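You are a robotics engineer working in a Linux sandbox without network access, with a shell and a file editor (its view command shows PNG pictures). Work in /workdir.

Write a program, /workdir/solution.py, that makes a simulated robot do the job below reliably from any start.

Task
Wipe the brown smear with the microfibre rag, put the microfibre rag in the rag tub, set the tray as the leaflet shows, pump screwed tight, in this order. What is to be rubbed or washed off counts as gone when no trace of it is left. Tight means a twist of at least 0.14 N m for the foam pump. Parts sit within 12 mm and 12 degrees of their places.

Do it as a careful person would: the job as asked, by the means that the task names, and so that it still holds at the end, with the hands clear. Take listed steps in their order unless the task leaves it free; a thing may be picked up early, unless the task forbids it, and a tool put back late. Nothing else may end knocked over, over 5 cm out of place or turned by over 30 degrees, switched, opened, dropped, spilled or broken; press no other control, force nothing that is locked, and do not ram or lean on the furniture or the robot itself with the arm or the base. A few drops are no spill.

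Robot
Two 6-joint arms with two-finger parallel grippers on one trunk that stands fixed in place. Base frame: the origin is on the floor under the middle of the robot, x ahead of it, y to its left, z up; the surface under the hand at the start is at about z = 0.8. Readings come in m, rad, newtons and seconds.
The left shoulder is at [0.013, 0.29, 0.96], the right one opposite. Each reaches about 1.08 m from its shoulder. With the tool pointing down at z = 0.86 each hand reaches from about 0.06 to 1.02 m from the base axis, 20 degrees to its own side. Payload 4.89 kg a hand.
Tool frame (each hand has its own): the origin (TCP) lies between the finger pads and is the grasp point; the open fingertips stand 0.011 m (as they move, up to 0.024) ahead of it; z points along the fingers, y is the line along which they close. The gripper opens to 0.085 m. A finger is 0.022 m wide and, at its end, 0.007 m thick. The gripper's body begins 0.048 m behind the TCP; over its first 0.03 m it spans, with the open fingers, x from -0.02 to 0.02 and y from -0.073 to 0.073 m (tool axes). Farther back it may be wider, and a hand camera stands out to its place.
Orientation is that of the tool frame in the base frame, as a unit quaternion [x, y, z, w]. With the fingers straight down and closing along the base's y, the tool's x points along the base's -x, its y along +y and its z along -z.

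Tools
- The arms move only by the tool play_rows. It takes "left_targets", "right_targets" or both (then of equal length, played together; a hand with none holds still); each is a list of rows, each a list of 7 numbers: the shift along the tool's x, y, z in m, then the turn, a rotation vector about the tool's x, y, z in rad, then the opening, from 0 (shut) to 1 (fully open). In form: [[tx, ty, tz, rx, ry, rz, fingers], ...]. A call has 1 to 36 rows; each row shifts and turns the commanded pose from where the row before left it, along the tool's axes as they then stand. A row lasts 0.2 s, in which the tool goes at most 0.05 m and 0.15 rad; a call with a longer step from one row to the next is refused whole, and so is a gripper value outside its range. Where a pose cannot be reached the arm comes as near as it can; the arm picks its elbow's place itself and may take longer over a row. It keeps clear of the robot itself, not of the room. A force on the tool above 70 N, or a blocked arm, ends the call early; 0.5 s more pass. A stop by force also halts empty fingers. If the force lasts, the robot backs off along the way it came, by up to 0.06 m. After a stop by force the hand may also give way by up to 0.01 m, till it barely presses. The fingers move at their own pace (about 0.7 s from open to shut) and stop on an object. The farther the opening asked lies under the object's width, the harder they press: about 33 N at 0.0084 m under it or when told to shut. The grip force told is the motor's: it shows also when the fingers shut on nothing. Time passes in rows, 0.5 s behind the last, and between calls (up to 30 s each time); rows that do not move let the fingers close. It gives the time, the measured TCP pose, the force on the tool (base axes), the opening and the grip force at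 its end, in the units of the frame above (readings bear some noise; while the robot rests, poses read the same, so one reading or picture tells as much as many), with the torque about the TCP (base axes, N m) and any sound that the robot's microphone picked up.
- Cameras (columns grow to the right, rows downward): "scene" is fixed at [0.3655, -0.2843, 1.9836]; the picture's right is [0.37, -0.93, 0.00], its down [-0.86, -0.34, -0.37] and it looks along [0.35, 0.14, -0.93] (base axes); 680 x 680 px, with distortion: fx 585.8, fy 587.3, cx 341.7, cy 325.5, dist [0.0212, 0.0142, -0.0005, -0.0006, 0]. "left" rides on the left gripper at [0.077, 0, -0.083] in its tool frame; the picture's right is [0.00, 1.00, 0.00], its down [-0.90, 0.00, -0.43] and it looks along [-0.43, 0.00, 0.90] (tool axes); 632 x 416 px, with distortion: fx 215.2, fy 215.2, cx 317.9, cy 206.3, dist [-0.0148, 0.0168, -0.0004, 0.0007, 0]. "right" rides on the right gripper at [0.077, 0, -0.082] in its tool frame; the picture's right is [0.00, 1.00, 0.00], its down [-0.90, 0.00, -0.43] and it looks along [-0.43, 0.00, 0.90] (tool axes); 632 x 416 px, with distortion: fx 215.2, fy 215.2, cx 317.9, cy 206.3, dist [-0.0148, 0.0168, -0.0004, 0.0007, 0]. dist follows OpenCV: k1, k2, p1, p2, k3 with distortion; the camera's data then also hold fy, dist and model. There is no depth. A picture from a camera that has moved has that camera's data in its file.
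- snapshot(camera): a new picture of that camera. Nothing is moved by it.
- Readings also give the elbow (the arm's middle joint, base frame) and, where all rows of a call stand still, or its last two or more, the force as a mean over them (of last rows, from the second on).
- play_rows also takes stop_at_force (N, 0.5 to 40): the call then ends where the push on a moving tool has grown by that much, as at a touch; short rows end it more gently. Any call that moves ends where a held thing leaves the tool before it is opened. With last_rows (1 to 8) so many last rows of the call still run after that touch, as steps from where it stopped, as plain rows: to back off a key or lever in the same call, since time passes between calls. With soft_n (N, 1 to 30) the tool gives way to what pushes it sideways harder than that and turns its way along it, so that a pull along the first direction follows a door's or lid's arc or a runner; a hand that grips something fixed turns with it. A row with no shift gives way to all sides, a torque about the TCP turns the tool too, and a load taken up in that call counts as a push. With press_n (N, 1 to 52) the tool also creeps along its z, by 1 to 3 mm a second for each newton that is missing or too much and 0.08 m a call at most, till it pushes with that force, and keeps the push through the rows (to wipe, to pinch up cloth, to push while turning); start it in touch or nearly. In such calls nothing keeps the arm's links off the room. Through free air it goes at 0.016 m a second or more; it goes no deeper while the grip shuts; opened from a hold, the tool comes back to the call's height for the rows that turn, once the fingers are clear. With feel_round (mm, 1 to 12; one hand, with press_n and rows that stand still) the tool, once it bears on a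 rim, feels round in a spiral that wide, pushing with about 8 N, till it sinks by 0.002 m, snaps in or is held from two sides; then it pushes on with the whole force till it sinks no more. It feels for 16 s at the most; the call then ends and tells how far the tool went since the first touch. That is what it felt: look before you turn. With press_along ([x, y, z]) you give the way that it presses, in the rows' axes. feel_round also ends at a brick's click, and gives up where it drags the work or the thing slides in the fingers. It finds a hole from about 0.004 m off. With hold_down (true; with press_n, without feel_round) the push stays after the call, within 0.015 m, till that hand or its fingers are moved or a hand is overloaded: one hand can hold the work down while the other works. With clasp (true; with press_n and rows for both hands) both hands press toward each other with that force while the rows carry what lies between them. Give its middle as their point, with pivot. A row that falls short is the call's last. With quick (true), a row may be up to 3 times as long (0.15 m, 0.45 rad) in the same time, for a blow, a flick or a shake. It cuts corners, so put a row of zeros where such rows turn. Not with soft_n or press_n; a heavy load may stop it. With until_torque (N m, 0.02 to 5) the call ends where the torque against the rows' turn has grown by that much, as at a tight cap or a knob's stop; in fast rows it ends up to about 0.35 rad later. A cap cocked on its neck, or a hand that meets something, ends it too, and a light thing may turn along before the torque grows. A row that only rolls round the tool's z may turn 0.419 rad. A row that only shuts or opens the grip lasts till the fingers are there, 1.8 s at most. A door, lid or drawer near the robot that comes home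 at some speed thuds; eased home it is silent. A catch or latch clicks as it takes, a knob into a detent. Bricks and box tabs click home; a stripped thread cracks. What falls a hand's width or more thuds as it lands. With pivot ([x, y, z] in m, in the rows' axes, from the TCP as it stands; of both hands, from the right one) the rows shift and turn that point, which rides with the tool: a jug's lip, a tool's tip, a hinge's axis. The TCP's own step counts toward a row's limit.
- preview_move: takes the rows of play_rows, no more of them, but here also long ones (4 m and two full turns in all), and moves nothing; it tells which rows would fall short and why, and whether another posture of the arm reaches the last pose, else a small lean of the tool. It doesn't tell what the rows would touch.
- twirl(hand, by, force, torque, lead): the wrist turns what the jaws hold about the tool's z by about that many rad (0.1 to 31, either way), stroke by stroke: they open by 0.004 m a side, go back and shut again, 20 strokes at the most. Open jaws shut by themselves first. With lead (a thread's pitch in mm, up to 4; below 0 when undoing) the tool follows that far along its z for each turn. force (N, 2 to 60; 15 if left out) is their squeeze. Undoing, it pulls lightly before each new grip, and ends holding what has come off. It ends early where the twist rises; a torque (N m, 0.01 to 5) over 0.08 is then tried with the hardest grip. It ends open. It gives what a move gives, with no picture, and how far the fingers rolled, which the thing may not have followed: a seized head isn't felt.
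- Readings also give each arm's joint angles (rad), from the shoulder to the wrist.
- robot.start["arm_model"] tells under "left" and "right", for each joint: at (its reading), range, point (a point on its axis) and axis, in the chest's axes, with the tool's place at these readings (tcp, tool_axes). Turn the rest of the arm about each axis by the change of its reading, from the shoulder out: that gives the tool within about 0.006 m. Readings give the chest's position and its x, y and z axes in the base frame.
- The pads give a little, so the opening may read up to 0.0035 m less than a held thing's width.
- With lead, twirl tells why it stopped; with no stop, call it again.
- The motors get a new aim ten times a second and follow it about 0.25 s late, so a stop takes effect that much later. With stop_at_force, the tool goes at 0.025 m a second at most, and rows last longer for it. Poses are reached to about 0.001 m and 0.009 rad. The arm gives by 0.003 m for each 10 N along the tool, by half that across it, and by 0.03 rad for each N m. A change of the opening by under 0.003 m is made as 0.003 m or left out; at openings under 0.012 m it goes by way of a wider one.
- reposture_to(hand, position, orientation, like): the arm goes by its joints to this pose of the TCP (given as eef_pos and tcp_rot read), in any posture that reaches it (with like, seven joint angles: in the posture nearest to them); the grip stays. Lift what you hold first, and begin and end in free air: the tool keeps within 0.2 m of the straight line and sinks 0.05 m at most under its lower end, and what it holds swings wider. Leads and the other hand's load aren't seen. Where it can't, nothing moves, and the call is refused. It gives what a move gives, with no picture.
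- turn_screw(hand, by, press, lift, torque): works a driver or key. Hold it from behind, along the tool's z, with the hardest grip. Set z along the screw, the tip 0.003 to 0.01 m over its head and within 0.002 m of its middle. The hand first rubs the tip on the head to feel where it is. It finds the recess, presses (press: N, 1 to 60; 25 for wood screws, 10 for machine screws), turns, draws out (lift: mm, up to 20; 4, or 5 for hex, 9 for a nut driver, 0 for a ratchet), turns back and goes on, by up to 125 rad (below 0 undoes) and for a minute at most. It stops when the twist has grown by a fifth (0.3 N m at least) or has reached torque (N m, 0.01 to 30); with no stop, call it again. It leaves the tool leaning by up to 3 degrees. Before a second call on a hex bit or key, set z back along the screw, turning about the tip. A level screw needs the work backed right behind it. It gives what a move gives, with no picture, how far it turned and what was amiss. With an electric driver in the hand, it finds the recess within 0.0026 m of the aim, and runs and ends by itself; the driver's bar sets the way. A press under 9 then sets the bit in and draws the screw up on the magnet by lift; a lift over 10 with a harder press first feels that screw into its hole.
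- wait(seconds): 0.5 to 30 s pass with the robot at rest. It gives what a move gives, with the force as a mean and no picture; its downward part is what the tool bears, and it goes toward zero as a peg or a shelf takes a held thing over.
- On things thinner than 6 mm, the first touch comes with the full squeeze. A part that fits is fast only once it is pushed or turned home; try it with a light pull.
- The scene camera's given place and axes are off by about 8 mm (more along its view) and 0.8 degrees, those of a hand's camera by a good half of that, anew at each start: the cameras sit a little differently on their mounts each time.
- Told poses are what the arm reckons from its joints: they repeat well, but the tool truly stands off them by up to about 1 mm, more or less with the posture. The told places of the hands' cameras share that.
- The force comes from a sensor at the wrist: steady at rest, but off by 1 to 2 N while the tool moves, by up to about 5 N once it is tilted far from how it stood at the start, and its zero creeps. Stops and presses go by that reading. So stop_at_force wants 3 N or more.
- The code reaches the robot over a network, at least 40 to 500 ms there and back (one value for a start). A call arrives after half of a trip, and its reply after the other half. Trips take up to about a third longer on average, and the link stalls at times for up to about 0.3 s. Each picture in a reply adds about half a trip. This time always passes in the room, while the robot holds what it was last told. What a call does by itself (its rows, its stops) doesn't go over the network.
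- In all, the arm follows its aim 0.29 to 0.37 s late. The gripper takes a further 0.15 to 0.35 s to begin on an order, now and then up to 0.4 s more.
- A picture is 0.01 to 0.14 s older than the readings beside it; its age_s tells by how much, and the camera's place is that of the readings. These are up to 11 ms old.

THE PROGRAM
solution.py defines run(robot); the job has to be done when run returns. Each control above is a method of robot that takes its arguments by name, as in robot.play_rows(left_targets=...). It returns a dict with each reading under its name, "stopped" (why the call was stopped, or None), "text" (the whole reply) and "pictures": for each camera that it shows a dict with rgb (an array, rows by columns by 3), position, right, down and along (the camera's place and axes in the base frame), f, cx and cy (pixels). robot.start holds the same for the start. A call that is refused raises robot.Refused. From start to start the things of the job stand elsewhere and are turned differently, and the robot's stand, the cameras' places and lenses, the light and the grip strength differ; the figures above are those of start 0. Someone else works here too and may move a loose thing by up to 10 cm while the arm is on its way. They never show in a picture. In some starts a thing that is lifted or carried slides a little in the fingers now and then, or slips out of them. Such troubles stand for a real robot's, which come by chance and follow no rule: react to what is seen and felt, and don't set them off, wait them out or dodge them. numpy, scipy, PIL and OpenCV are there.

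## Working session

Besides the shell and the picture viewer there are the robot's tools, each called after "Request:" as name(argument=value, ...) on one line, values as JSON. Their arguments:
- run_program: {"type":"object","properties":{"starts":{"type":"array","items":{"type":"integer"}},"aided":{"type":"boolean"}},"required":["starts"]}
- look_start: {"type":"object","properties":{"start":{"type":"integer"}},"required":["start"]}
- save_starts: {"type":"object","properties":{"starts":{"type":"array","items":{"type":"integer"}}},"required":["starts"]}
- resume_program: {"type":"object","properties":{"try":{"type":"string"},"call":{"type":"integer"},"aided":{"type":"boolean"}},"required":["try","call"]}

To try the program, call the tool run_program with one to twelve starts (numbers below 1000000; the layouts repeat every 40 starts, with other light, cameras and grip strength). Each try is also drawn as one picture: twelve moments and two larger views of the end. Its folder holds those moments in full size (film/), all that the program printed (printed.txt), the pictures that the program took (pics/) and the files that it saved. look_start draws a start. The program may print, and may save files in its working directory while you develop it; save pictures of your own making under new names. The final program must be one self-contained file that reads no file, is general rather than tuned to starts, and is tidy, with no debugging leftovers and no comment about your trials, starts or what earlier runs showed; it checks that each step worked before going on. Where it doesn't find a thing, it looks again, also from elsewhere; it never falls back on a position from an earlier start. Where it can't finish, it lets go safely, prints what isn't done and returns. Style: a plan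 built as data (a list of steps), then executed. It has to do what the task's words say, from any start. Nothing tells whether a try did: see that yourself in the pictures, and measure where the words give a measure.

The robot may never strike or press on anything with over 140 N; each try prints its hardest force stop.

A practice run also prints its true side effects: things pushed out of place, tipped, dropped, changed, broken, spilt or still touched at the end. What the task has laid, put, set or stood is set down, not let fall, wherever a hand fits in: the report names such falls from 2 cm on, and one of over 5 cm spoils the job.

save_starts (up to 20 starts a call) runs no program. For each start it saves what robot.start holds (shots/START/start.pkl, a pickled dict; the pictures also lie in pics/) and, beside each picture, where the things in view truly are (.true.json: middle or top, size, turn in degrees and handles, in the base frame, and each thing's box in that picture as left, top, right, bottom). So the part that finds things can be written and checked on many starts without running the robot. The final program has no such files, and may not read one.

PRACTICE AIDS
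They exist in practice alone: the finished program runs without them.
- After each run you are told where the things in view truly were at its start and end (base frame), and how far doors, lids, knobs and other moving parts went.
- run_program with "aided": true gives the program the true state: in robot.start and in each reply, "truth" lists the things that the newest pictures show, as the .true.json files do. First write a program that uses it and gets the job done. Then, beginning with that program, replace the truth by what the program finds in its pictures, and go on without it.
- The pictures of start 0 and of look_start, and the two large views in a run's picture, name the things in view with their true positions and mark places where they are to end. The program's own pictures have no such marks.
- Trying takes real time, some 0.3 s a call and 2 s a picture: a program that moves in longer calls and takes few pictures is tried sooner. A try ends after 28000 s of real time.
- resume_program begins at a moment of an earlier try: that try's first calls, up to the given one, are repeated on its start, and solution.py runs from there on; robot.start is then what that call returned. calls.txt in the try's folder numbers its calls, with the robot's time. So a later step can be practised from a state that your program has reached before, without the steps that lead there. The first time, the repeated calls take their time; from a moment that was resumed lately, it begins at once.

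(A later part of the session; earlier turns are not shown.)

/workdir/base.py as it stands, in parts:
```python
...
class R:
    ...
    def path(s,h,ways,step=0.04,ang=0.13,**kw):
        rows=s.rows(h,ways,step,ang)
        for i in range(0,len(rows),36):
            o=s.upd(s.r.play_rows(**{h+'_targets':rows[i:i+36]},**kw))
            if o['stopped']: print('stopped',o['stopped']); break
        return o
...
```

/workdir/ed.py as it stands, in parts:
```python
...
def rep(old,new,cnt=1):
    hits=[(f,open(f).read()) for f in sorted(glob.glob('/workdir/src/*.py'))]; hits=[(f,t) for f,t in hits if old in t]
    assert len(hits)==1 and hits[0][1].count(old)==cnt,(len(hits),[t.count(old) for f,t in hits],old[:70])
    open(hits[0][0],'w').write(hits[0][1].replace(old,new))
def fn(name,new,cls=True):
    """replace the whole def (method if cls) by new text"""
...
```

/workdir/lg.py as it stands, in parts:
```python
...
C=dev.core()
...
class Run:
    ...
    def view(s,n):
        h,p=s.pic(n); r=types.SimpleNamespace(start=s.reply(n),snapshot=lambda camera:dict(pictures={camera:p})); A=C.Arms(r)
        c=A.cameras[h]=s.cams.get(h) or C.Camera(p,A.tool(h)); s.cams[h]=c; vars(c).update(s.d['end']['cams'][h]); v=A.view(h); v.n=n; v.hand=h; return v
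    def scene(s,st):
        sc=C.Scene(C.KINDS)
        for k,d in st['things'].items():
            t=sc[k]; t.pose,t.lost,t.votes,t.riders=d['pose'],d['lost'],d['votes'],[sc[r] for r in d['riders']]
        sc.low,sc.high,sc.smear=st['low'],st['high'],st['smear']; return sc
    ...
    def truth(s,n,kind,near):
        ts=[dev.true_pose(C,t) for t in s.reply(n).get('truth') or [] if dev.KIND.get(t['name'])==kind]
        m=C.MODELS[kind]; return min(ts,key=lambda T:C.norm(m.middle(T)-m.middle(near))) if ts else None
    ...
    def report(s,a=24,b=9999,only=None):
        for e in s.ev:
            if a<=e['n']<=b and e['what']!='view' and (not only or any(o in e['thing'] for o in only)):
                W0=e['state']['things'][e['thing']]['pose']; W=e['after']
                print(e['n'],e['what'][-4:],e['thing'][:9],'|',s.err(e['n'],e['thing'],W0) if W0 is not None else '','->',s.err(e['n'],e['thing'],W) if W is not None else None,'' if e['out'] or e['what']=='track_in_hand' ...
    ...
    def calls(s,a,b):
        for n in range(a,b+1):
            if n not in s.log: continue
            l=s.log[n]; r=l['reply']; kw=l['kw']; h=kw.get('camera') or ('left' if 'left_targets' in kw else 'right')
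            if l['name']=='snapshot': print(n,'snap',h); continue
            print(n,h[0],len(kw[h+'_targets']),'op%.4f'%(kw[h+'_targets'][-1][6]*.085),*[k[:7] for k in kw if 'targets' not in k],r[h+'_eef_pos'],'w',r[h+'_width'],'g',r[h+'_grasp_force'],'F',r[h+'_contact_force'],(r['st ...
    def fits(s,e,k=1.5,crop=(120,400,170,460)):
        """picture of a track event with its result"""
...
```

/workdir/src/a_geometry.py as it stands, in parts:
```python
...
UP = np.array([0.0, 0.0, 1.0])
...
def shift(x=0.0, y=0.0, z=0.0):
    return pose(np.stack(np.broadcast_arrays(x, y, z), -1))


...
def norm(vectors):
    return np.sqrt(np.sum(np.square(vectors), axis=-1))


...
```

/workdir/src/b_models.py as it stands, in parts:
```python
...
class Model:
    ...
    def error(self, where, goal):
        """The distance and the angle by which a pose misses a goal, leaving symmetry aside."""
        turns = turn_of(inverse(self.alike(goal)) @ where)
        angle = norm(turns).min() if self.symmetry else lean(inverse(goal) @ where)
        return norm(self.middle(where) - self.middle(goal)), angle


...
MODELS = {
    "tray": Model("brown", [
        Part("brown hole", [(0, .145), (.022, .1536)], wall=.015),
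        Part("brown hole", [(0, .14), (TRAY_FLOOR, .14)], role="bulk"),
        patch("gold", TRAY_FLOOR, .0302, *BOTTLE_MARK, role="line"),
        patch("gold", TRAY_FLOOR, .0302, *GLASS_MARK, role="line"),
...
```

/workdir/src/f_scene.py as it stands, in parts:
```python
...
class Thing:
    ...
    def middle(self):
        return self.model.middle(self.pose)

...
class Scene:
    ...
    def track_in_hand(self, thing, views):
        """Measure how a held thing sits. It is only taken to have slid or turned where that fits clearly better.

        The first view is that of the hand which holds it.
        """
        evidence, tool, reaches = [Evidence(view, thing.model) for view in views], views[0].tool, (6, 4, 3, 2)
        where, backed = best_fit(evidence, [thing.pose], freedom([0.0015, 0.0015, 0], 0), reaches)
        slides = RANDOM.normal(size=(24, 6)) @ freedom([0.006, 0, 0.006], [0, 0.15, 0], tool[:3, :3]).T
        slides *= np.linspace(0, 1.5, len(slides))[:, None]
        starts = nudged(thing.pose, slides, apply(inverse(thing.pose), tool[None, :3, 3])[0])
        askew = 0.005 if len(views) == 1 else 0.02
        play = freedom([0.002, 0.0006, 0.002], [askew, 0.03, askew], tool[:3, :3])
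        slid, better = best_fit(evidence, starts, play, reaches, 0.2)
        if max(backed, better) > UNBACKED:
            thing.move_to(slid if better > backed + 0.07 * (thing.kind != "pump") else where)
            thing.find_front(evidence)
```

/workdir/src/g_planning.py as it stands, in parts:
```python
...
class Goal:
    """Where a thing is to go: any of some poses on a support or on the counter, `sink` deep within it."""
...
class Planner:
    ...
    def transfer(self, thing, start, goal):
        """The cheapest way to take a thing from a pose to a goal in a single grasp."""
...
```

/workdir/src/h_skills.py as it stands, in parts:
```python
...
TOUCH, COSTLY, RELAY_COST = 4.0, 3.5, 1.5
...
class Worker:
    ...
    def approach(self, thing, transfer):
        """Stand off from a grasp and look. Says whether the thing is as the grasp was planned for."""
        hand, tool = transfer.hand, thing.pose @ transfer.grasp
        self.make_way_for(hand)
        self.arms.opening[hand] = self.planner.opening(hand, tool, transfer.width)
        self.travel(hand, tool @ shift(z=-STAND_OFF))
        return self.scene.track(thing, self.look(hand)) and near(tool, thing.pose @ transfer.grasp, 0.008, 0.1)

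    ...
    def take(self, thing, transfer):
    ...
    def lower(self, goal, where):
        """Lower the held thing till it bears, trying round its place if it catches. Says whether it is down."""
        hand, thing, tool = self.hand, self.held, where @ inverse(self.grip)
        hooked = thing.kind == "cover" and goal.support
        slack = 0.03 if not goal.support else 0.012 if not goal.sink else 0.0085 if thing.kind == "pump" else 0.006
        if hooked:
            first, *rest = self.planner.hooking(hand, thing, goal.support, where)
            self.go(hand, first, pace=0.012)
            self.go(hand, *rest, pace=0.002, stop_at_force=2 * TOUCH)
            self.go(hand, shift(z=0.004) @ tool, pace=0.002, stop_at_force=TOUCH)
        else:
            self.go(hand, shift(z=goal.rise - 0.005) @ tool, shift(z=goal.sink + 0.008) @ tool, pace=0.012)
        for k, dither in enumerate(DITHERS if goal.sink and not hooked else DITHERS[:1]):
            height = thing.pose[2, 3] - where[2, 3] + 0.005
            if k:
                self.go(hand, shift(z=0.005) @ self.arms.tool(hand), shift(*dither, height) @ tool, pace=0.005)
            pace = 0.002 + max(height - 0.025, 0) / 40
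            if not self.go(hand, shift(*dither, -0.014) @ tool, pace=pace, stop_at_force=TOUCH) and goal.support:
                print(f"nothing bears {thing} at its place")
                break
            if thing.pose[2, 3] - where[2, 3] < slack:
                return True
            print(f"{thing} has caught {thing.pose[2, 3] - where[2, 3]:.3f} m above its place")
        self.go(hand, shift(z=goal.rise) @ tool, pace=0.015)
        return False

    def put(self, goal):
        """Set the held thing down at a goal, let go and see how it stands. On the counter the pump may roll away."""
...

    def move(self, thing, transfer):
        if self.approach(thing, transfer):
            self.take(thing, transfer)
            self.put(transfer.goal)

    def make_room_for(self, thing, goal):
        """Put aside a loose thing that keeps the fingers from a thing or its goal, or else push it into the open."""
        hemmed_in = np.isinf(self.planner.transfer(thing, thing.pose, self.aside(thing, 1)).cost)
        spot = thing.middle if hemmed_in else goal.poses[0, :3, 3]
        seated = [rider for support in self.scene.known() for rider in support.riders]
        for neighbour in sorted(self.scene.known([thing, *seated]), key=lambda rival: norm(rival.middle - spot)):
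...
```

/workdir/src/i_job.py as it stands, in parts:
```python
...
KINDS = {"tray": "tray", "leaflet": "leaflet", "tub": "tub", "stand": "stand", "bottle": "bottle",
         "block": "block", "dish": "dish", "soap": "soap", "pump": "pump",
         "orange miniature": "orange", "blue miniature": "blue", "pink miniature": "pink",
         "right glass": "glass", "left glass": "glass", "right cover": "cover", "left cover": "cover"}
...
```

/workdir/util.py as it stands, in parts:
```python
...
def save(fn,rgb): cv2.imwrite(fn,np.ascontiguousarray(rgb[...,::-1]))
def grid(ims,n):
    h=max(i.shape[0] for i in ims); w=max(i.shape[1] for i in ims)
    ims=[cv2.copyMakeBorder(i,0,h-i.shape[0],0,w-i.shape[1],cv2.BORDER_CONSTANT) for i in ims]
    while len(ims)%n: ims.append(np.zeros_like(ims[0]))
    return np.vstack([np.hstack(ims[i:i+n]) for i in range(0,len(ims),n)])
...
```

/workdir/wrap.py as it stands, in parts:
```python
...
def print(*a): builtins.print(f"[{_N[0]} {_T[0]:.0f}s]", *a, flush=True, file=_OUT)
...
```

```bash
cd /workdir; cat lg.py; cat mk.py; cat ed.py; cat t33.py; cat t52.py; cat ev.sh; cat fin.py
```

```text
"""log tools: R=Run('015_start0'); R.view(n); R.scene(state); R.report(); R.show([...])"""
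import dev,pickle,sys,glob,os,cv2,numpy as np,types
from util import grid,save
C=dev.core()
def rgb(v): return np.clip(v.colour**.7*170,0,255).astype(np.uint8)
class Run:
    def __init__(s,name):
        s.name=name; s.d=pickle.load(open(f'/workdir/runs/{name}/log.pkl','rb')); s.log={l['n']:l for l in s.d['log']}; s.ev=s.d['ev']; s.cams={}
    def reply(s,n):
        o={}
        for k in sorted(s.log):
            if k<=n: o.update(s.log[k]['reply'])
        return o
    def pic(s,n):
        l=s.log[n]; h=l['kw']['camera']; ns=[k for k in sorted(s.log) if s.log[k]['name']=='snapshot']
        if n<min(e['n'] for e in s.ev): return Run(s.d['resume'][0]).pic(n)
        f=sorted(glob.glob(f'/workdir/runs/{s.name}/pics/*.png'),key=lambda f:int(os.path.basename(f).split('_')[0]))[ns.index(n)-len(ns)]; assert h in f
        return h,dict(l['cam'][h],rgb=cv2.imread(f)[...,::-1].copy())
    def view(s,n):
        h,p=s.pic(n); r=types.SimpleNamespace(start=s.reply(n),snapshot=lambda camera:dict(pictures={camera:p})); A=C.Arms(r)
        c=A.cameras[h]=s.cams.get(h) or C.Camera(p,A.tool(h)); s.cams[h]=c; vars(c).update(s.d['end']['cams'][h]); v=A.view(h); v.n=n; v.hand=h; return v
    def scene(s,st):
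        sc=C.Scene(C.KINDS)
        for k,d in st['things'].items():
            t=sc[k]; t.pose,t.lost,t.votes,t.riders=d['pose'],d['lost'],d['votes'],[sc[r] for r in d['riders']]
        sc.low,sc.high,sc.smear=st['low'],st['high'],st['smear']; return sc
    def state(s,n):
        """beliefs after all that followed call n"""
        e=[e for e in s.ev if e['n']>n]; return e[0]['state'] if e else s.d['end']
    def at(s,n): return [e for e in s.ev if e['n']==n and e['what']=='view'][0]['state']
    def truth(s,n,kind,near):
        ts=[dev.true_pose(C,t) for t in s.reply(n).get('truth') or [] if dev.KIND.get(t['name'])==kind]
        m=C.MODELS[kind]; return min(ts,key=lambda T:C.norm(m.middle(T)-m.middle(near))) if ts else None
    def err(s,n,name,W):
        k=C.KINDS[name]; m=C.MODELS[k]; T=s.truth(n,k,W)
        if T is None: return '?'
        d=(m.middle(W)-m.middle(T))*1000; return f"{d[0]:.1f},{d[1]:.1f},{d[2]:.1f} {np.degrees(m.error(W,T)[1]):.0f}d"+(f" lean{np.degrees(C.lean(W)):.0f}/{np.degrees(C.lean(T)):.0f}" if max(C.lean(W),C.lean(T))>.02 else '')
    def report(s,a=24,b=9999,only=None):
        for e in s.ev:
            if a<=e['n']<=b and e['what']!='view' and (not only or any(o in e['thing'] for o in only)):
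                W0=e['state']['things'][e['thing']]['pose']; W=e['after']
                print(e['n'],e['what'][-4:],e['thing'][:9],'|',s.err(e['n'],e['thing'],W0) if W0 is not None else '','->',s.err(e['n'],e['thing'],W) if W is not None else None,'' if e['out'] or e['what']=='track_in_hand' else 'LOST')
    def draw(s,n,cls=False,before=False,k=1,names=None,crop=(0,340,66,566)):
        v=s.view(n); sc=s.scene(s.at(n) if before else s.state(n)); im=cv2.resize(dev.classmap(v) if cls else rgb(v),None,fx=k,fy=k,interpolation=cv2.INTER_CUBIC)
        for t in sc.known():
            if names is not None and t.name not in names or ((t.middle-v.eye)@v.pose[:3,2]<.03): continue
            for part,pts,_ in C.outline(v,t.model,t.pose):
                for a in (v.project(C.apply(t.pose,pts))+.5)*k-.5:
                    if 0<=a[0]<im.shape[1] and 0<=a[1]<im.shape[0]: im[int(a[1]+.5)-(k>1):int(a[1]+.5)+1,int(a[0]+.5)-(k>1):int(a[0]+.5)+1]=(255,0,255) if t.lost else (255,0,0)
        im=np.ascontiguousarray(im[int(crop[0]*k):int(crop[1]*k),int(crop[2]*k):int(crop[3]*k)]); cv2.putText(im,f'{s.name[9:]}:{n}',(4,16),0,.55,(255,255,0),2); return im
    def calls(s,a,b):
        for n in range(a,b+1):
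            if n not in s.log: continue
            l=s.log[n]; r=l['reply']; kw=l['kw']; h=kw.get('camera') or ('left' if 'left_targets' in kw else 'right')
            if l['name']=='snapshot': print(n,'snap',h); continue
            print(n,h[0],len(kw[h+'_targets']),'op%.4f'%(kw[h+'_targets'][-1][6]*.085),*[k[:7] for k in kw if 'targets' not in k],r[h+'_eef_pos'],'w',r[h+'_width'],'g',r[h+'_grasp_force'],'F',r[h+'_contact_force'],(r['stopped'] or '')[:70])
    def fits(s,e,k=1.5,crop=(120,400,170,460)):
        """picture of a track event with its result"""
        n=max(m for m in s.log if m<=e['n'] and s.log[m]['name']=='snapshot'); v=s.view(n); im=cv2.resize(rgb(v),None,fx=k,fy=k,interpolation=cv2.INTER_CUBIC)
        for W,c in ((e['state']['things'][e['thing']]['pose'],(0,0,255)),(e['after'],(255,0,0))):
            if W is None: continue
            for part,pts,_ in C.outline(v,C.MODELS[C.KINDS[e['thing']]],W):
                for a in (v.project(C.apply(W,pts))+.5)*k-.5:
                    if 0<=a[0]<im.shape[1] and 0<=a[1]<im.shape[0]: im[int(a[1]+.5)-1:int(a[1]+.5)+1,int(a[0]+.5)-1:int(a[0]+.5)+1]=c
        im=np.ascontiguousarray(im[int(crop[0]*k):int(crop[1]*k),int(crop[2]*k):int(crop[3]*k)]); cv2.putText(im,f'{s.name[9:]}:{n}',(4,16),0,.55,(255,255,0),2); return im
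"""python mk.py final | python mk.py dev [LAST=n] [RESUME=('014_start0',3)] [STOP_ON_FAIL=0] [EXTRA=@file]"""
import sys,dev
src=dev.source()
if sys.argv[1]=='dev':
    o=dict(LAST='None',RESUME='None',STOP_ON_FAIL='1',EXTRA='None'); o.update(a.split('=',1) for a in sys.argv[2:])
    if o['EXTRA'].startswith('@'): o['EXTRA']=repr(open(o['EXTRA'][1:]).read())
    src+='\n'+''.join(f'{k} = {v}\n' for k,v in o.items())+open('/workdir/wrap.py').read()
open('/workdir/solution.py','w').write(src); compile(src,'solution.py','exec'); print(len(src.splitlines()),'lines')
import glob
def rep(old,new,cnt=1):
    hits=[(f,open(f).read()) for f in sorted(glob.glob('/workdir/src/*.py'))]; hits=[(f,t) for f,t in hits if old in t]
    assert len(hits)==1 and hits[0][1].count(old)==cnt,(len(hits),[t.count(old) for f,t in hits],old[:70])
    open(hits[0][0],'w').write(hits[0][1].replace(old,new))
def fn(name,new,cls=True):
    """replace the whole def (method if cls) by new text"""
    import re
    ind='    ' if cls else ''
    hits=[(f,open(f).read()) for f in sorted(glob.glob('/workdir/src/*.py'))]; hits=[(f,t) for f,t in hits if f'\n{ind}def {name}(' in t]
    assert len(hits)==1 and hits[0][1].count(f'\n{ind}def {name}(')==1,(name,len(hits)); f,t=hits[0]
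    a=t.index(f'\n{ind}def {name}(')+1; m=re.search(r'\n+(?= {0,%d}\S)'%len(ind),t[a:]); b=a+m.start() if m else len(t.rstrip('\n'))
    open(f,'w').write(t[:a]+new.strip('\n')+t[b:] if new.strip() else t[:a].rstrip('\n')+t[b:])
import sys
from lg import *
def job_at(R,n):
    st=R.state(n-1) if not [e for e in R.ev if e['n']==n and e['what']=='view'] else R.at(n)
    j=C.Job(types.SimpleNamespace(start=R.reply(n),Refused=Exception)); j.scene=j.planner.scene=R.scene(st); j.arms.opening=dict(st['opening'])
    for k,v in st['job'].items(): setattr(j,k,j.scene[v] if k=='held' and v else v)
    return j
def why(s,hand,end,load=C.NO_LOAD,but=()):
    start=s.arms.tool(hand); width=max(s.arms.opening[hand],min(s.arms.width(hand),.085)); radii=np.r_[C.BALL_RADII,load[:,3]]
    ways=s.ways(hand,start,end,200); P=C.Posture(hand,ways); balls=P.balls(width)
    gaps=np.concatenate([s.scene.gaps(np.concatenate([balls,C.apply(ways,load[:,:3])],-2),radii,but),C.apart(balls,s.arms.balls(C.other(hand)))[...,None]/2-.012],-1)
    least=np.minimum(gaps[:,:1],gaps[:,-1:]).clip(max=.012)-.003
    names=['counter','back','left']+[t.name for t in s.scene.known(but)]+['arm']
    print(hand,'from',start[:3,3].round(2),start[:3,2].round(2),'roll %.1f'%P.roll[0,0],'to',end[:3,3].round(2),end[:3,2].round(2),'roll %.1f'%P.roll[0,-1],'ease',P.ease[0,[0,-1]].round(2))
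    print(' blocked:',{n:round(float(b),2) for n,b in zip(names,(gaps<=least).any(1).mean(0)) if b>0},'ease',(P.ease<=P.ease[0,0].clip(max=0)-.1).any(1).mean(),'roll',(np.abs(np.diff(P.roll))>=1.5).any(1).mean())
    print(' ease',P.ease[0].round(1)); print(' span',P.span[0].round(2)); print(' roll',P.roll[0].round(1))
from t33 import *
import collections
rng=np.random.default_rng(0)
R=Run('036_start1225'); steps=dict(R.d['steps'])
for k,st in enumerate(C.PLAN):
    if st.action is not C.Job.seat or st.arguments[0] in ('left glass','left cover','pink miniature','orange miniature'): continue
    th=st.arguments[0]; n=steps[k]['n']+1; j=job_at(R,n); j.scene=j.planner.scene=sc=R.scene(steps[k]); t=sc[th]; tray=sc['tray']
    bad=[];tot=0
    while tot<60:
        r=.23*np.sqrt(rng.random()); a=rng.uniform(0,6.28); spot=tray.middle[:2]+r*np.array([np.cos(a),np.sin(a)])
        rest=t.model.rests[-1 if t.kind in('bottle','glass','blue') else 0]
        W=C.spin('z',rng.uniform(0,6.28))@rest; W=C.pose(np.r_[spot,0]-t.model.middle(W))@W; W=t.model.grounded(W,C.COUNTER+.0045*(r<.14))
        pts=C.apply(W,np.vstack([t.model.corners,t.model.points]))
        if sc.gaps(pts,0.,[t]).min()<-1e-4: continue
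        tot+=1; t.pose=W; g=j.goal_of(th)
        tr=j.planner.transfer(t,W,C.Goal(j.planner.resting_poses(t.model,t.rests,next(j.planner.free_spots(t,t.middle,1)),8)))
        if np.isinf(tr.cost):
            try: h,T=j.planner.nudging(t); o='nudge %s %.0f'%(h[0],np.degrees(C.lean(T[0]@C.DOWN)))
            except C.Setback: o='none'
            near=[x.name[:8] for x,gp in zip(sc.known([t]),sc.gaps(pts,0.,[t])[3:]) if gp<.02]
            bad.append('%.3f %s %s'%(r,o,near))
    print(th,len(bad),'/',tot,sorted(bad),flush=True)
#!/bin/bash
# only the unusual lines
for d in runs/$1_start*; do echo -n "${d#*start}: "; grep -v "done: \|\] take " $d/out.txt | sed -e 's/ miniature//g; s/setback //; s/the //g; s/ [0-9]*s\]/]/; s/pump is tight after/tight/; s/, under a twist of//; s/ m from where it was//; s/NOT DONE \[\] //; s/ m above its place//' | tr '\n' ';' | cut -c1-${W:-700}; echo; done
"""end errors (mm / deg) against the true tray, from the last truth in an aided log"""
from lg import *
SH={'bottle':'bot','pump':'pump','dish':'dish','soap':'soap','right glass':'rg','left glass':'lg','right cover':'rc','left cover':'lc','block':'blk','orange miniature':'or','blue miniature':'bl','pink miniature':'pk'}
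for d in sorted(sum([glob.glob(f'runs/{a}*/log.pkl') for a in sys.argv[1:]],[])):
    R=Run(d.split('/')[1]); last={}
    for n in sorted(R.log):
        tr=R.log[n]['reply'].get('truth') or []
        for k in {t['name'] for t in tr}:
            ts=[t for t in tr if t['name']==k]
            if k in dev.KIND and (len(ts)>1 or dev.KIND[k] not in('glass','cover')): last[dev.KIND[k]]=ts
    if 'tray' not in last: continue
    P={'tray':dev.true_pose(C,last['tray'][0])}; o=[]
    for name,(sup,place,_) in C.SEATS.items():
        P[name]=P[sup]@(C.shift(z=.0175) if name=='pump' else place); k=C.KINDS[name]; m=C.MODELS[k]
        if k not in last: continue
        e=min(m.error(dev.true_pose(C,t),P[name]) for t in last[k])
        o.append(f"{SH[name]} {e[0]*1000:.0f}/{np.degrees(e[1]):.0f}" if e[0]<.03 else '')
    print(R.name,' '.join(o))
```

```bash
cd /workdir; export OMP_NUM_THREADS=1; cat runs/046_start1409/out.txt | head -40; cat wrap.py | head -120
```

```text
[23 56s] done: find the things
[26 93s] take right glass left cost 0.16 w 0.05 tilt 0 roll -0.1 to None
[41 120s] take left glass left cost 0.07 w 0.05 tilt 0 roll -0.1 to None
[55 146s] take left cover left cost 0.15 w 0.058 tilt 0 roll -0.3 to None
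[69 170s] done: clear the smear
[87 251s] done: wipe the smear
[96 271s] done: put the rag in the tub
[96 271s] done: leave the tub in its place
[96 271s] done: leave the tray in its place
[101 287s] take bottle right cost 0.12 w 0.054 tilt 0 roll -0.7 to the tray
[110 308s] the bottle has caught 0.026 m above its place
[114 313s] the bottle has caught 0.026 m above its place
[118 318s] the bottle has caught 0.026 m above its place
[119 319s] setback (stand the bottle on the tray): the bottle will not go down into its place
[128 337s] take bottle right cost 0.04 w 0.054 tilt 0 roll -2.0 to the tray
[140 360s] done: stand the bottle on the tray
[148 385s] take pump right cost 1.77 w 0.0366 tilt 31 roll -1.6 to the bottle
[160 418s] the pump has caught 0.013 m above its place
[165 426s] done: put the pump in the bottle
[213 562s] the pump is tight after 9.5 rad, under a twist of 0.57 N m
[216 569s] done: screw the pump tight
[216 569s] done: put the bottle in its place
[218 574s] take dish right cost 1.29 w 0.078 tilt 20 roll 1.4 to the tray
[230 598s] done: put the dish in its place
[232 603s] take soap right cost 2.41 w 0.0376 tilt 40 roll -0.2 to the dish
[244 629s] done: put the soap in its place
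[247 639s] take right glass left cost 0.17 w 0.05 tilt 0 roll -0.2 to the tray
[259 662s] done: put the right glass in its place
[261 667s] take left glass left cost 0.16 w 0.05 tilt 0 roll -0.3 to the tray
[273 689s] done: put the left glass in its place
[275 694s] take right cover left cost 0.29 w 0.058 tilt 0 roll -0.1 to the right glass
[289 724s] done: put the right cover in its place
[291 729s] take left cover left cost 0.31 w 0.058 tilt 0 roll -0.1 to the left glass
[305 758s] done: put the left cover in its place
[308 766s] take block right cost 0.18 w 0.042 tilt 0 roll -1.5 to the tray
[312 776s] setback (put the block in its place): the block was not gripped: stopped in row 13 (right hand): the force on the tool changed by as much as was asked; the commanded pose now lies on the row's line, as far along as the tool got
[314 777s] the block is 0.064 m from where it was
[316 780s] take block right cost 0.04 w 0.042 tilt 0 roll -1.4 to the tray
[328 804s] done: put the block in its place
[334 814s] take orange miniature right cost 0.03 w 0.027 tilt 0 roll -2.4 to the block


# ================================================================== DEV WRAPPER
import copy, builtins, pickle, time, traceback
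_LOG, _EV, _N, _T = [], [], [0], [0.0]
_OUT = open('out.txt', 'w')
def print(*a): builtins.print(f"[{_N[0]} {_T[0]:.0f}s]", *a, flush=True, file=_OUT)
class _Spy:
    def __init__(s, robot): s._r = robot; s.start = robot.start; s.Refused = robot.Refused
    def __getattr__(s, name):
        f = getattr(s._r, name)
        def g(**kw):
            if _N[0] > 620: raise RuntimeError('too many calls')
            o = f(**kw); _N[0] += 1; _T[0] = o.get('time', _T[0])
            _LOG.append(dict(n=_N[0], name=name, kw=kw, reply={k: v for k, v in o.items() if k != 'pictures'},
                             cam={h: {k: v for k, v in c.items() if k != 'rgb'} for h, c in (o.get('pictures') or {}).items()}))
            if o.get('stopped') and not ({'stop_at_force', 'until_torque'} & set(kw)): print('STOPPED', o['stopped'])
            return o
        return g
def _state(job):
    sc = job.scene
    return dict(n=_N[0], things={k: dict(pose=t.pose, lost=t.lost, riders=[r.name for r in t.riders], votes=t.votes) for k, t in sc.things.items()},
                low=sc.low.copy(), high=sc.high.copy(), smear=sc.smear, opening=dict(job.arms.opening),
                cams={h: dict(mount=c.mount, told_mount=c.told_mount, counter_colour=c.counter_colour) for h, c in job.arms.cameras.items()},
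                job={k: (v.name if isinstance(v, Thing) else copy.deepcopy(v)) for k, v in vars(job).items() if k not in ('arms', 'scene', 'planner')})
def _restore(job, st):
    sc = job.scene
    for k, d in st['things'].items():
        t = sc[k]; t.pose, t.lost, t.votes, t.riders = d['pose'], d['lost'], d['votes'], [sc[r] for r in d['riders']]
    sc.low, sc.high, sc.smear = st['low'], st['high'], st['smear']; job.arms.opening = dict(st['opening'])
    for k, v in st['job'].items(): setattr(job, k, sc[v] if k == 'held' and v else v)
def _spy_method(cls, name):
    f = getattr(cls, name)
    def g(self, thing, *a, **k):
        before = _state(_JOB[0]); out = f(self, thing, *a, **k)
        _EV.append(dict(what=name, n=_N[0], thing=thing.name, state=before, after=thing.pose, out=out, votes=thing.votes)); return out
    setattr(cls, name, g)
_JOB = []
for _m in ('track', 'track_in_hand', 'locate'): _spy_method(Scene, _m)
_view = Arms.view
def _view2(self, hand):
    v = _view(self, hand); _EV.append(dict(what='view', n=_N[0], hand=hand, state=_state(_JOB[0]))); return v
Arms.view = _view2
_take = Worker.take
def _take2(self, thing, tr):
    t = thing.pose @ tr.grasp
    print(f"take {thing.name} {tr.hand} cost {tr.cost:.2f} w {tr.width} tilt {np.degrees(lean(t @ DOWN)):.0f} roll {Posture(tr.hand, t).roll:.1f} to {tr.goal.support}"); return _take(self, thing, tr)
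Worker.take = _take2
def run(robot):
    spy = _Spy(robot)
    if RESUME:
        old = pickle.load(open(f'/workdir/runs/{RESUME[0]}/log.pkl', 'rb')); spy.start = {}
        for l in old['log']:
            if l['n'] <= dict(old['steps'])[RESUME[1]]['n']: spy.start.update(l['reply'])
    else: _LOG.append(dict(n=0, name='start', kw={}, reply={k: v for k, v in robot.start.items() if k != 'pictures'}, cam={}))
    job = Job(spy); _JOB.append(job); steps = []; first = 0; t0 = time.time(); c0 = time.process_time()
    if RESUME:
        old = pickle.load(open(f'/workdir/runs/{RESUME[0]}/log.pkl', 'rb')); first = RESUME[1]; st = dict(old['steps'])[first]
        _restore(job, st); _N[0] = st['n']
        for h in HANDS:
            l = [l for l in old['log'] if h in l['cam']][0]; r = [k for k in old['log'] if k['n'] == l['n'] - 1][0]['reply']
            c = job.arms.cameras[h] = Camera(dict(l['cam'][h], rgb=np.zeros((416, 632, 3))), pose(r[h + '_eef_pos'], Rotation.from_quat(r[h + '_tcp_rot']).as_rotvec()))
            vars(c).update(st['cams'][h])
        _LOG.extend(l for l in old['log'] if l['n'] <= st['n']); steps = [s for s in old['steps'] if s[0] < first]
    def dump(): pickle.dump(dict(log=_LOG, ev=_EV, steps=steps, end=_state(job), resume=RESUME), open('log.pkl', 'wb'))
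    try:
        bad = []
        for k, step in list(enumerate(PLAN))[first:LAST]:
            steps.append((k, _state(job)))
            if not carry_out(job, step):
                bad.append(step.purpose)
                if STOP_ON_FAIL or k == 0: break
            dump()
        steps.append((k + 1, _state(job)))
        if EXTRA: exec(EXTRA, globals(), dict(job=job, robot=spy))
        print('NOT DONE', bad, 'real', round(time.time() - t0), 'cpu', round(time.process_time() - c0))
    except Exception:
        print(traceback.format_exc()); builtins.print('CRASH', traceback.format_exc().splitlines()[-1])
    try: dump()
    except Exception as e: builtins.print('dump failed', e)
```

```bash
cd /workdir; cat t50.py; echo ------; cat t51.py; ls; ls runs | tail -30
```

```text
from lg import *
import re,subprocess
def slips():
    for l in subprocess.getoutput('grep -H "slipped" runs/*/out.txt').splitlines():
        m=re.match(r'runs/(.*)/out.txt:\[(\d+) .*: the (.*) has slipped',l); yield m[1],int(m[2]),m[3]
if __name__=='__main__':
  for name,n,th in slips():
    R=Run(name); k=C.KINDS[th]
    ev=[e for e in R.ev if e['what']=='locate' and e['thing']==th and e['n']>n][:1]
    if not ev: print(name,n,th,'no locate'); continue
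    e=ev[0]; ts=[t for t in R.reply(e['n']).get('truth') or [] if dev.KIND.get(t['name'])==k]
    tray=R.state(n)['things']['tray']['pose'][:3,3]
    t=min(ts,key=lambda t:np.linalg.norm(np.array(t['centre'])-e['after'][:3,3])) if ts else None
    print(name,n,e['n'],th,t and (t['centre'][2],t.get('tilt'),t.get('foot_top_z'),'r %.3f'%np.linalg.norm((t['centre']-tray)[:2])),R.err(e['n'],th,e['after']))
------
from t50 import *
import time
def propped(evidence, flat, reaches):
    model = evidence[0].model
    tilts = C.RANDOM.normal(size=(30, 6)) @ C.freedom([0.004, 0.004, 0], [0.2, 0.2, 0.05]).T
    starts = model.grounded(C.nudged(flat, tilts, model.centre), model.lowest(flat))
    return C.best_fit(evidence, starts, C.freedom(0.004, 0.1), reaches)
for name,n,th in slips():
    if name<'022' or th=='pump': continue
    R=Run(name)
    ev=[e for e in R.ev if e['what']=='locate' and e['thing']==th and e['n']>n][:1]
    if not ev: continue
    e=ev[0]; ns=[m for m in sorted(R.log) if R.log[m]['name']=='snapshot' and m<=e['n']][-3:]
    try: vs=[R.view(m) for m in ns]
    except Exception as x: print(name,'no views',x); continue
    sc=R.scene(e['state']); t=sc[th]; t.pose=e['after']; t0=time.time()
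    E=sc.evidence(t,vs,t.pose); b0=C.backing(E,t.pose); W,b=propped(E,t.pose,t.reaches)
    print(name,th,'flat %.2f lean %.2f'%(b0,b),'tilt change %.0f'%np.degrees(np.arccos((W[2,:3]@t.pose[2,:3]).clip(-1,1))),'dz %.1f'%(1000*(t.model.middle(W)-t.middle)[2]),'low %.4f'%t.model.lowest(W),R.err(e['n'],th,W),'%.1fs'%(time.time()-t0))
__pycache__
base.py
beliefs.pkl
cal.pkl
cal2.pkl
col.pkl
crop.py
d1.pkl
d2.pkl
dev.py
dev2.py
e1.py
ed.py
ev.sh
fin.py
fixed.pkl
kin.py
lg.py
lint.py
m0.txt
m1.txt
mk.py
mkprobe.py
mock.py
mont.py
o.sh
pics
rt.py
runs
shape.py
shots
show.py
slide.py
solution.py
src
src_bak27
src_old
start0
t1.py
t10.py
t11.py
t12.py
t13.py
t14.py
t15.py
t16.py
t17.py
t18.py
t19.py
t2.py
t20.py
t21.py
t22.py
t3.py
t30.py
t31.py
t32.py
t33.py
t34.py
t35.py
t36.py
t37.py
t38.py
t39.py
t4.py
t40.py
t41.py
t42.py
t43.py
t44.py
t45.py
t46.py
t47.py
t48.py
t49.py
t5.py
t50.py
t51.py
t52.py
t53.py
t54.py
t55.py
t6.py
t7.py
t8.py
t9.py
truth.py
util.py
v
wrap.py
x1.py
x2.py
036_start1229
036_start1230
036_start1231
036_start1233
036_start1235
036_start1237
037_start1229
038_start1229
038_start1401
038_start1402
038_start1403
038_start1406
038_start1410
038_start1412
038_start1417
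039_start1406
040_start1229
041_start1229
042_start1402
043_start1402
044_start1402
045_start1402
046_start1400
046_start1404
046_start1405
046_start1407
046_start1409
046_start1421
046_start1422
046_start1438
```

```bash
cd /workdir; export OMP_NUM_THREADS=1; cat > t56.py <<'EOF'
from lg import *
R=Run('046_start1409'); R.calls(99,128); R.report(99,128)
# all in-hand measurements over the runs: true slide sizes
rows=[]
for d in sorted(glob.glob('runs/0[234]*/log.pkl')):
    name=d.split('/')[1]
    if name<'027': continue
    try: R=Run(name)
    except Exception: continue
    for e in R.ev:
        if e['what']!='track_in_hand': continue
        W0=e['state']['things'][e['thing']]['pose']; k=C.KINDS[e['thing']]; m=C.MODELS[k]; T=R.truth(e['n'],k,W0)
        if T is None: continue
        d0=m.error(W0,T); d1=m.error(e['after'],T)
        rows.append((name,e['n'],e['thing'],d0[0],d0[1],d1[0],d1[1]))
print(len(rows))
for r in rows:
    if r[3]>.007 or r[5]>.006: print(r[0],r[1],r[2],'%.0f/%.0f -> %.0f/%.0f'%(r[3]*1e3,np.degrees(r[4]),r[5]*1e3,np.degrees(r[6])))
EOF
python t56.py
```

```text
99 snap right
100 r 6 op0.0800 [0.7846, -0.4144, 0.9706] w 0.0805 g 0.0 F [0.6, 0.2, -0.5] 
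101 snap right
102 r 3 op0.0800 [0.7856, -0.4143, 0.9482] w 0.0805 g 0.1 F [0.7, 0.1, 0.0] 
103 r 13 op0.0800 stop_at [0.786, -0.4145, 0.8854] w 0.0805 g 0.1 F [0.5, 0.3, 0.2] 
104 r 1 op0.0420 [0.786, -0.4144, 0.8857] w 0.0521 g 40.8 F [0.2, 0.4, 0.4] 
105 r 3 op0.0420 [0.7856, -0.4146, 0.9251] w 0.0508 g 34.8 F [0.5, 0.3, -3.1] 
106 snap right
107 r 21 op0.0420 [0.6886, -0.098, 0.916] w 0.0508 g 34.4 F [0.6, 0.6, 1.7] 
108 snap right
109 r 3 op0.0420 [0.6888, -0.0983, 0.915] w 0.0508 g 36.2 F [-6.0, -0.9, 42.5] 
110 r 19 op0.0420 stop_at [0.689, -0.0983, 0.9149] w 0.0513 g 36.3 F [0.9, 0.1, 1.0] stopped in row 1 (right hand): the force on the tool changed by as muc
111 r 1 op0.0420 [0.6878, -0.0983, 0.9153] w 0.0513 g 36.8 F [2.4, 1.9, 3.4] 
112 snap right
113 r 3 op0.0420 [0.6877, -0.0983, 0.9143] w 0.0513 g 38.0 F [-4.6, -1.5, 39.1] 
114 r 19 op0.0420 stop_at [0.6881, -0.0982, 0.9144] w 0.0516 g 38.1 F [1.6, 0.4, 1.6] stopped in row 1 (right hand): the force on the tool changed by as muc
115 r 1 op0.0420 [0.6873, -0.0988, 0.9143] w 0.0516 g 38.1 F [0.8, 0.3, 2.3] 
116 snap right
117 r 3 op0.0420 [0.6875, -0.0991, 0.914] w 0.0516 g 38.0 F [-7.3, -2.5, 42.3] 
118 r 19 op0.0420 stop_at [0.6875, -0.0989, 0.9142] w 0.0516 g 38.1 F [0.3, 1.1, 1.6] stopped in row 1 (right hand): the force on the tool changed by as muc
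119 r 1 op0.0420 [0.6878, -0.0992, 0.9143] w 0.0516 g 37.7 F [0.4, -0.1, 2.8] 
120 r 8 op0.0420 [0.8224, -0.2089, 0.9104] w 0.0516 g 37.3 F [-1.0, -0.2, 3.8] 
121 snap right
122 r 3 op0.0420 [0.822, -0.2091, 0.9102] w 0.0516 g 37.6 F [-5.9, -0.6, 36.4] 
123 r 19 op0.0420 stop_at [0.8221, -0.2089, 0.9101] w 0.0516 g 38.5 F [0.4, 0.1, 1.5] stopped in row 3 (right hand): the force on the tool changed by as muc
124 r 1 op0.0776 [0.8221, -0.2092, 0.909] w 0.078 g 0.1 F [0.6, 0.0, -0.1] 
125 r 4 op0.0776 [0.8216, -0.2093, 0.9939] w 0.078 g 0.1 F [0.6, 0.0, -1.0] 
126 snap right
127 r 1 op0.0800 [0.8217, -0.2095, 0.9691] w 0.0813 g 0.1 F [0.7, 0.4, -0.1] 
128 snap right
99 rack bottle | -0.6,-0.1,0.5 0d -> -0.5,0.6,0.5 0d 
101 rack bottle | -0.5,0.6,0.5 0d -> 0.6,0.7,0.5 0d 
106 hand bottle | 0.7,1.3,27.2 0d -> -0.0,1.4,27.2 2d 
108 hand bottle | -0.2,0.3,28.1 2d -> -0.2,0.3,28.1 2d 
108 rack tray | 0.3,0.8,0.0 0d -> 0.2,0.5,0.0 0d 
112 hand bottle | -1.0,0.1,26.4 2d -> -1.0,0.1,26.4 2d 
112 rack tray | 0.2,0.5,0.0 0d -> 0.2,0.8,0.0 0d 
116 hand bottle | -0.6,0.4,25.4 2d -> -0.6,0.4,25.4 2d 
116 rack tray | 0.2,0.8,0.0 0d -> 0.2,0.6,0.0 0d 
121 hand bottle | -0.8,0.2,25.5 2d -> -0.8,0.2,25.5 2d 
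126 rack tray | 0.2,0.6,0.0 0d -> 1.0,1.2,0.0 0d 
126 rack bottle | -1.0,-0.0,0.5 2d -> -1.0,1.2,0.5 2d 
128 rack bottle | -1.0,1.2,0.5 2d -> -1.2,1.1,0.5 2d 
2175
027_start1009 39 right glass 31/0 -> 31/0
027_start1009 41 right glass 28/0 -> 28/0
028_start1062 115 pump 6/167 -> 6/167
028_start1062 146 pump 154/173 -> 149/174
028_start1062 148 pump 149/179 -> 148/178
028_start1062 177 bottle 7/138 -> 7/141
029_start1040 208 right glass 26/0 -> 27/1
029_start1040 210 right glass 27/0 -> 27/0
029_start1041 135 pump 10/92 -> 10/92
029_start1041 140 pump 11/74 -> 10/74
029_start1041 163 pump 11/74 -> 11/74
029_start1041 186 pump 11/74 -> 11/74
029_start1041 207 pump 11/92 -> 11/92
029_start1047 254 left glass 7/0 -> 2/3
030_start1112 171 bottle 1/1 -> 10/2
030_start1112 174 bottle 11/6 -> 9/6
036_start1237 91 bottle 41/1 -> 41/1
038_start1412 111 pump 6/15 -> 6/15
038_start1412 117 pump 9/4 -> 8/8
038_start1412 141 pump 10/2 -> 1/15
046_start1409 106 bottle 27/0 -> 27/2
046_start1409 108 bottle 28/2 -> 28/2
046_start1409 112 bottle 26/2 -> 26/2
046_start1409 116 bottle 25/2 -> 25/2
046_start1409 121 bottle 26/2 -> 26/2
046_start1438 192 dish 1/0 -> 7/3
```

```bash
cd /workdir; export OMP_NUM_THREADS=1; cat > t57.py <<'EOF'
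from lg import *
ims=[]
for name,a,b,p in (('027_start1009',36,47,39),('029_start1040',205,218,208),('036_start1237',88,96,91),('030_start1112',166,178,171)):
    R=Run(name); print(name); R.calls(a,b); R.report(a,b,only=['glass','bottle'])
    e=[e for e in R.ev if e['what']=='track_in_hand' and e['n']==p][0]
    ims.append(R.fits(e,1.3,(100,416,140,500)))
save('v/a.png',grid(ims,2))
EOF
python t57.py | cut -c1-150
```

```text
027_start1009
36 l 13 op0.0760 stop_at [0.7532, 0.188, 0.8706] w 0.0764 g 0.1 F [0.0, 0.6, -0.5] 
37 l 1 op0.0450 [0.7532, 0.1879, 0.8708] w 0.0513 g 13.3 F [0.1, 0.6, -0.1] 
38 l 3 op0.0450 [0.753, 0.1877, 0.9112] w 0.0513 g 12.4 F [0.6, 0.5, -1.7] 
39 snap left
40 l 2 op0.0450 [0.7752, 0.1022, 0.8999] w 0.0502 g 12.2 F [-1.6, 2.9, 7.5] 
41 snap left
42 l 3 op0.0450 [0.7747, 0.1016, 0.8807] w 0.0498 g 10.8 F [-0.2, 1.7, 9.8] 
43 l 12 op0.0450 stop_at [0.7745, 0.1017, 0.8775] w 0.0498 g 10.5 F [0.1, 0.1, -2.0] stopped in row 4 (left hand): the force on the tool changed by as
44 l 1 op0.0758 [0.7738, 0.1024, 0.8784] w 0.076 g 0.1 F [0.5, 0.8, -0.9] 
45 l 4 op0.0758 [0.774, 0.1026, 0.963] w 0.076 g 0.0 F [0.4, 0.3, -0.9] 
46 snap left
47 l 4 op0.0760 [0.6538, 0.2152, 0.9566] w 0.076 g 0.0 F [0.1, 0.4, -0.5] 
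39 hand right gla | 1.2,0.8,30.5 0d -> 1.2,0.8,30.5 0d 
41 hand right gla | 2.1,-1.7,28.2 0d -> 1.1,-2.0,28.2 0d 
46 rack right gla | 2.0,-1.0,-0.5 0d -> -0.1,-0.2,-0.5 0d 
029_start1040
205 l 13 op0.0760 stop_at [0.8809, 0.1287, 0.8736] w 0.0757 g 0.0 F [0.5, -0.3, 0.6] 
206 l 1 op0.0450 [0.8808, 0.1286, 0.8727] w 0.0512 g 20.6 F [1.1, -0.1, 0.2] 
207 l 3 op0.0450 [0.8808, 0.129, 0.9124] w 0.0517 g 21.2 F [0.3, -0.8, -1.2] 
208 snap left
209 l 18 op0.0450 [0.715, -0.2396, 0.9041] w 0.0517 g 21.2 F [0.6, -0.6, 2.8] 
210 snap left
211 l 3 op0.0450 [0.7146, -0.2404, 0.8905] w 0.0508 g 19.1 F [0.4, -1.1, 12.0] 
212 l 14 op0.0450 stop_at [0.7144, -0.2394, 0.8852] w 0.0496 g 17.7 F [0.3, -0.4, -1.2] stopped in row 5 (left hand): the force on the tool changed by
213 l 1 op0.0756 [0.7145, -0.2394, 0.8852] w 0.076 g 0.1 F [0.3, 0.4, -0.6] 
214 l 4 op0.0756 [0.688, -0.2405, 0.965] w 0.076 g 0.1 F [1.0, -0.2, 0.5] 
215 snap left
216 r 1 op0.0850 [0.36, -0.4194, 1.1208] w 0.0848 g 0.0 F [0.3, -0.2, 0.1] 
217 l 12 op0.0760 [0.943, 0.1183, 0.9483] w 0.076 g 0.1 F [0.6, 0.2, 1.2] 
218 snap left
208 hand right gla | -0.6,-0.5,26.2 0d -> 2.0,0.9,27.1 1d 
210 hand right gla | 2.6,0.5,26.7 0d -> 2.5,0.5,26.7 0d 
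215 rack right gla | 2.8,0.0,-0.5 0d -> 2.8,-0.6,-0.5 0d 
218 rack left glas | 0.7,-0.2,-0.5 0d -> 0.2,-0.2,-0.5 0d 
036_start1237
88 r 13 op0.0800 stop_at [1.0007, -0.4096, 0.8867] w 0.0801 g 0.0 F [-1.8, -0.8, 0.0] 
89 r 1 op0.0420 [1.0008, -0.4097, 0.8867] w 0.0525 g 38.9 F [-1.4, -0.7, 0.2] 
90 r 3 op0.0420 [1.0006, -0.4095, 0.9272] w 0.0452 g 2.1 F [-1.2, -0.9, -1.0] 
91 snap right
92 r 28 op0.0420 [1.0007, -0.4095, 0.9269] w 0.0421 g 0.1 F [-1.5, -0.8, -1.5] stopped in row 1 (right hand): the held thing left the tool; the comma
93 r 13 op0.0420 [0.9737, -0.4076, 0.9937] w 0.0421 g 0.0 F [-1.5, -1.2, -0.2] 
94 snap right
95 r 24 op0.0420 [0.9497, -0.5026, 0.9423] w 0.0421 g 0.1 F [-0.5, -1.5, -1.0] 
96 snap right
91 hand bottle | 0.1,-1.0,40.8 1d -> 0.8,-0.0,40.8 1d 
94 rack bottle | 0.9,-0.0,0.6 1d -> 0.2,-0.4,0.6 1d 
030_start1112
166 snap left
167 l 3 op0.0800 [0.6858, 0.0051, 0.9405] w 0.0801 g 0.0 F [-0.2, -0.1, 0.3] 
168 l 13 op0.0800 stop_at [0.6873, -0.0368, 0.8909] w 0.0801 g 0.0 F [0.4, -0.1, 0.8] 
169 l 1 op0.0420 [0.6874, -0.0367, 0.891] w 0.0541 g 34.8 F [0.6, 0.0, 0.9] 
170 l 3 op0.0420 [0.6872, -0.0369, 0.9302] w 0.0541 g 34.8 F [-0.4, -0.3, -2.4] 
171 snap left
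172 l 13 op0.0420 [0.7736, 0.0472, 0.9318] w 0.0541 g 34.9 F [-0.4, -0.7, -1.8] 
173 l 4 op0.0420 [0.8666, -0.0312, 0.9058] w 0.0536 g 35.1 F [0.2, -0.3, -1.8] 
174 snap left
175 l 3 op0.0420 [0.8672, -0.0326, 0.8929] w 0.0536 g 34.6 F [-0.1, 0.0, -0.3] 
176 l 12 op0.0420 stop_at [0.8669, -0.0325, 0.893] w 0.0536 g 34.8 F [0.2, -0.3, -1.0] stopped in row 3 (left hand): the force on the tool changed by 
177 l 1 op0.0796 [0.8669, -0.0324, 0.893] w 0.0801 g 0.0 F [0.1, -0.1, 0.4] 
178 l 4 op0.0796 [0.8646, 0.0202, 0.9598] w 0.0801 g 0.1 F [0.5, -0.6, 0.0] 
166 rack bottle | 1.5,1.6,0.5 1d -> 0.6,-0.2,0.5 1d 
171 hand bottle | 0.5,-0.7,0.0 1d -> 0.5,2.4,9.8 2d lean1/0 
174 hand bottle | 1.0,1.4,11.3 6d -> 0.4,3.7,8.2 6d 
```

View /workdir/v/a.png

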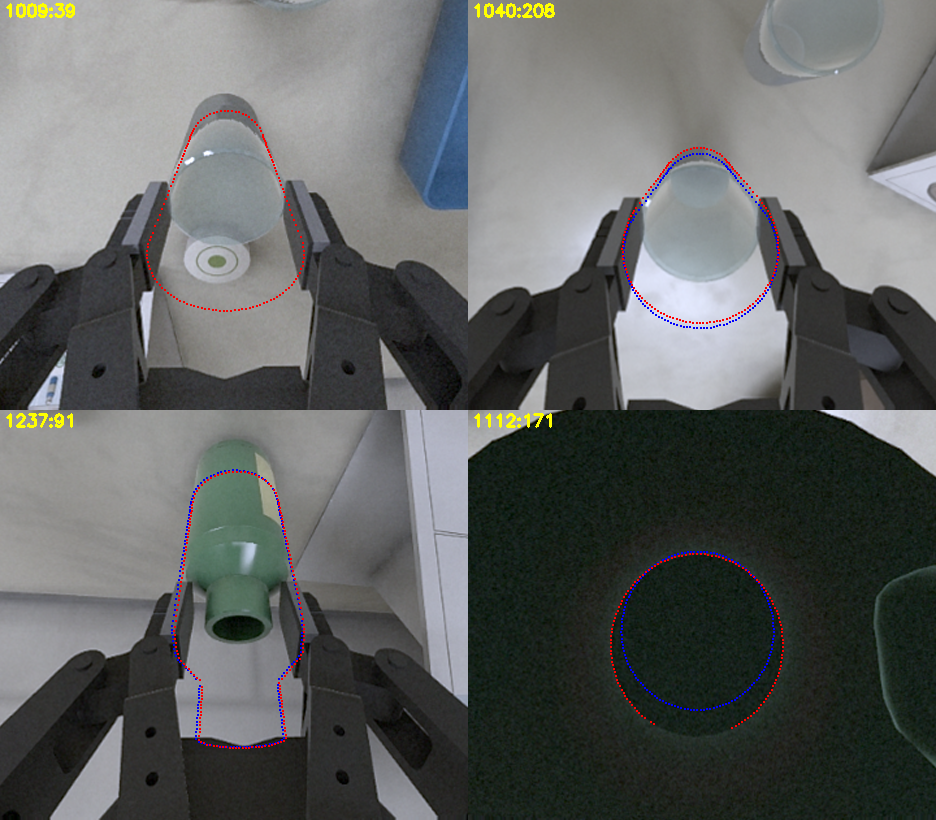

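```bash
cd /workdir; export OMP_NUM_THREADS=1; cp -r src src_bak46; nproc; cat > e1.py <<'EOF'
from ed import *
rep("""        slides *= np.linspace(0, 1.5, len(slides))[:, None]
""","""        slides = np.vstack([slides * np.linspace(0, 1.5, len(slides))[:, None],
                            np.outer(np.arange(0.01, 0.045, 0.005), np.r_[-UP, 0, 0, 0])])
""")
rep("""shift(z=goal.sink + 0.008) @ tool, pace=0.012)
""","""shift(z=goal.sink + 0.008) @ tool,
                    pace=0.005, stop_at_force=2 * TOUCH)
""")
fn('move','''
    def move(self, thing, transfer):
        """Take a thing and set it down at its goal, or straight back if it slides far as it is lifted."""
        if self.approach(thing, transfer):
            self.take(thing, transfer)
            slid = norm((self.grip @ transfer.grasp)[:3, 3]) > 0.015
            if slid:
                print(f"{thing} has slid in the fingers")
            self.put(Goal(self.origin[None]) if slid else transfer.goal)
''')
EOF
python e1.py; cat > t58.py <<'EOF'
from lg import *
from multiprocessing import Pool
def one(name):
    R=Run(name); out=[]
    for e in R.ev:
        if e['what']!='track_in_hand': continue
        th=e['thing']; W0=e['state']['things'][th]['pose']; k=C.KINDS[th]; m=C.MODELS[k]; T=R.truth(e['n'],k,W0)
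        if T is None: continue
        hand=e['state']['job']['hand']
        ns=[n for n in sorted(R.log) if R.log[n]['name']=='snapshot' and n<=e['n']]
        own=[n for n in ns if R.log[n]['kw']['camera']==hand][-1]
        try: vs=[R.view(n) for n in ns if n>=own]
        except Exception as x: continue
        sc=R.scene(e['state']); t=sc[th]; sc.track_in_hand(t,vs)
        out.append((name,e['n'],th,m.error(W0,T)[0],m.error(e['after'],T)[0],m.error(t.pose,T)[0],C.norm(t.middle-m.middle(W0))))
    return out
if __name__=='__main__':
    names=[d.split('/')[1] for d in sorted(glob.glob('runs/0[234]*/log.pkl')) if d[5:8] in('027','029','035','036','038','046') and os.path.isdir(os.path.dirname(d)+'/pics')]
    print(len(names))
    with Pool(4) as p: rows=sum(p.map(one,names,1),[])
    print(len(rows))
    for r in rows:
        if max(r[3:])>.007: print(*r[:3],'before %.0f old %.0f new %.0f moved %.0f'%tuple(1e3*x for x in r[3:]))
EOF
time timeout 560 python t58.py
```

```text
1
48
1402
027_start1009 39 right glass before 31 old 31 new 1 moved 31
027_start1009 41 right glass before 28 old 28 new 3 moved 29
029_start1040 208 right glass before 26 old 27 new 2 moved 25
029_start1040 210 right glass before 27 old 27 new 3 moved 30
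029_start1041 135 pump before 10 old 10 new 10 moved 1
029_start1041 140 pump before 11 old 10 new 10 moved 1
029_start1041 163 pump before 11 old 11 new 11 moved 1
029_start1041 186 pump before 11 old 11 new 11 moved 0
029_start1041 207 pump before 11 old 11 new 11 moved 0
029_start1047 254 left glass before 7 old 2 new 0 moved 7
036_start1229 204 dish before 6 old 2 new 3 moved 9
036_start1237 91 bottle before 41 old 41 new 1 moved 40
038_start1412 117 pump before 9 old 8 new 8 moved 2
038_start1412 141 pump before 10 old 1 new 16 moved 7
046_start1409 106 bottle before 27 old 27 new 1 moved 26
046_start1409 108 bottle before 28 old 28 new 2 moved 26
046_start1409 112 bottle before 26 old 26 new 1 moved 25
046_start1409 116 bottle before 25 old 25 new 1 moved 25
046_start1409 121 bottle before 26 old 26 new 1 moved 25
real	3m9.247s
user	6m7.005s
sys	0m2.395s
```

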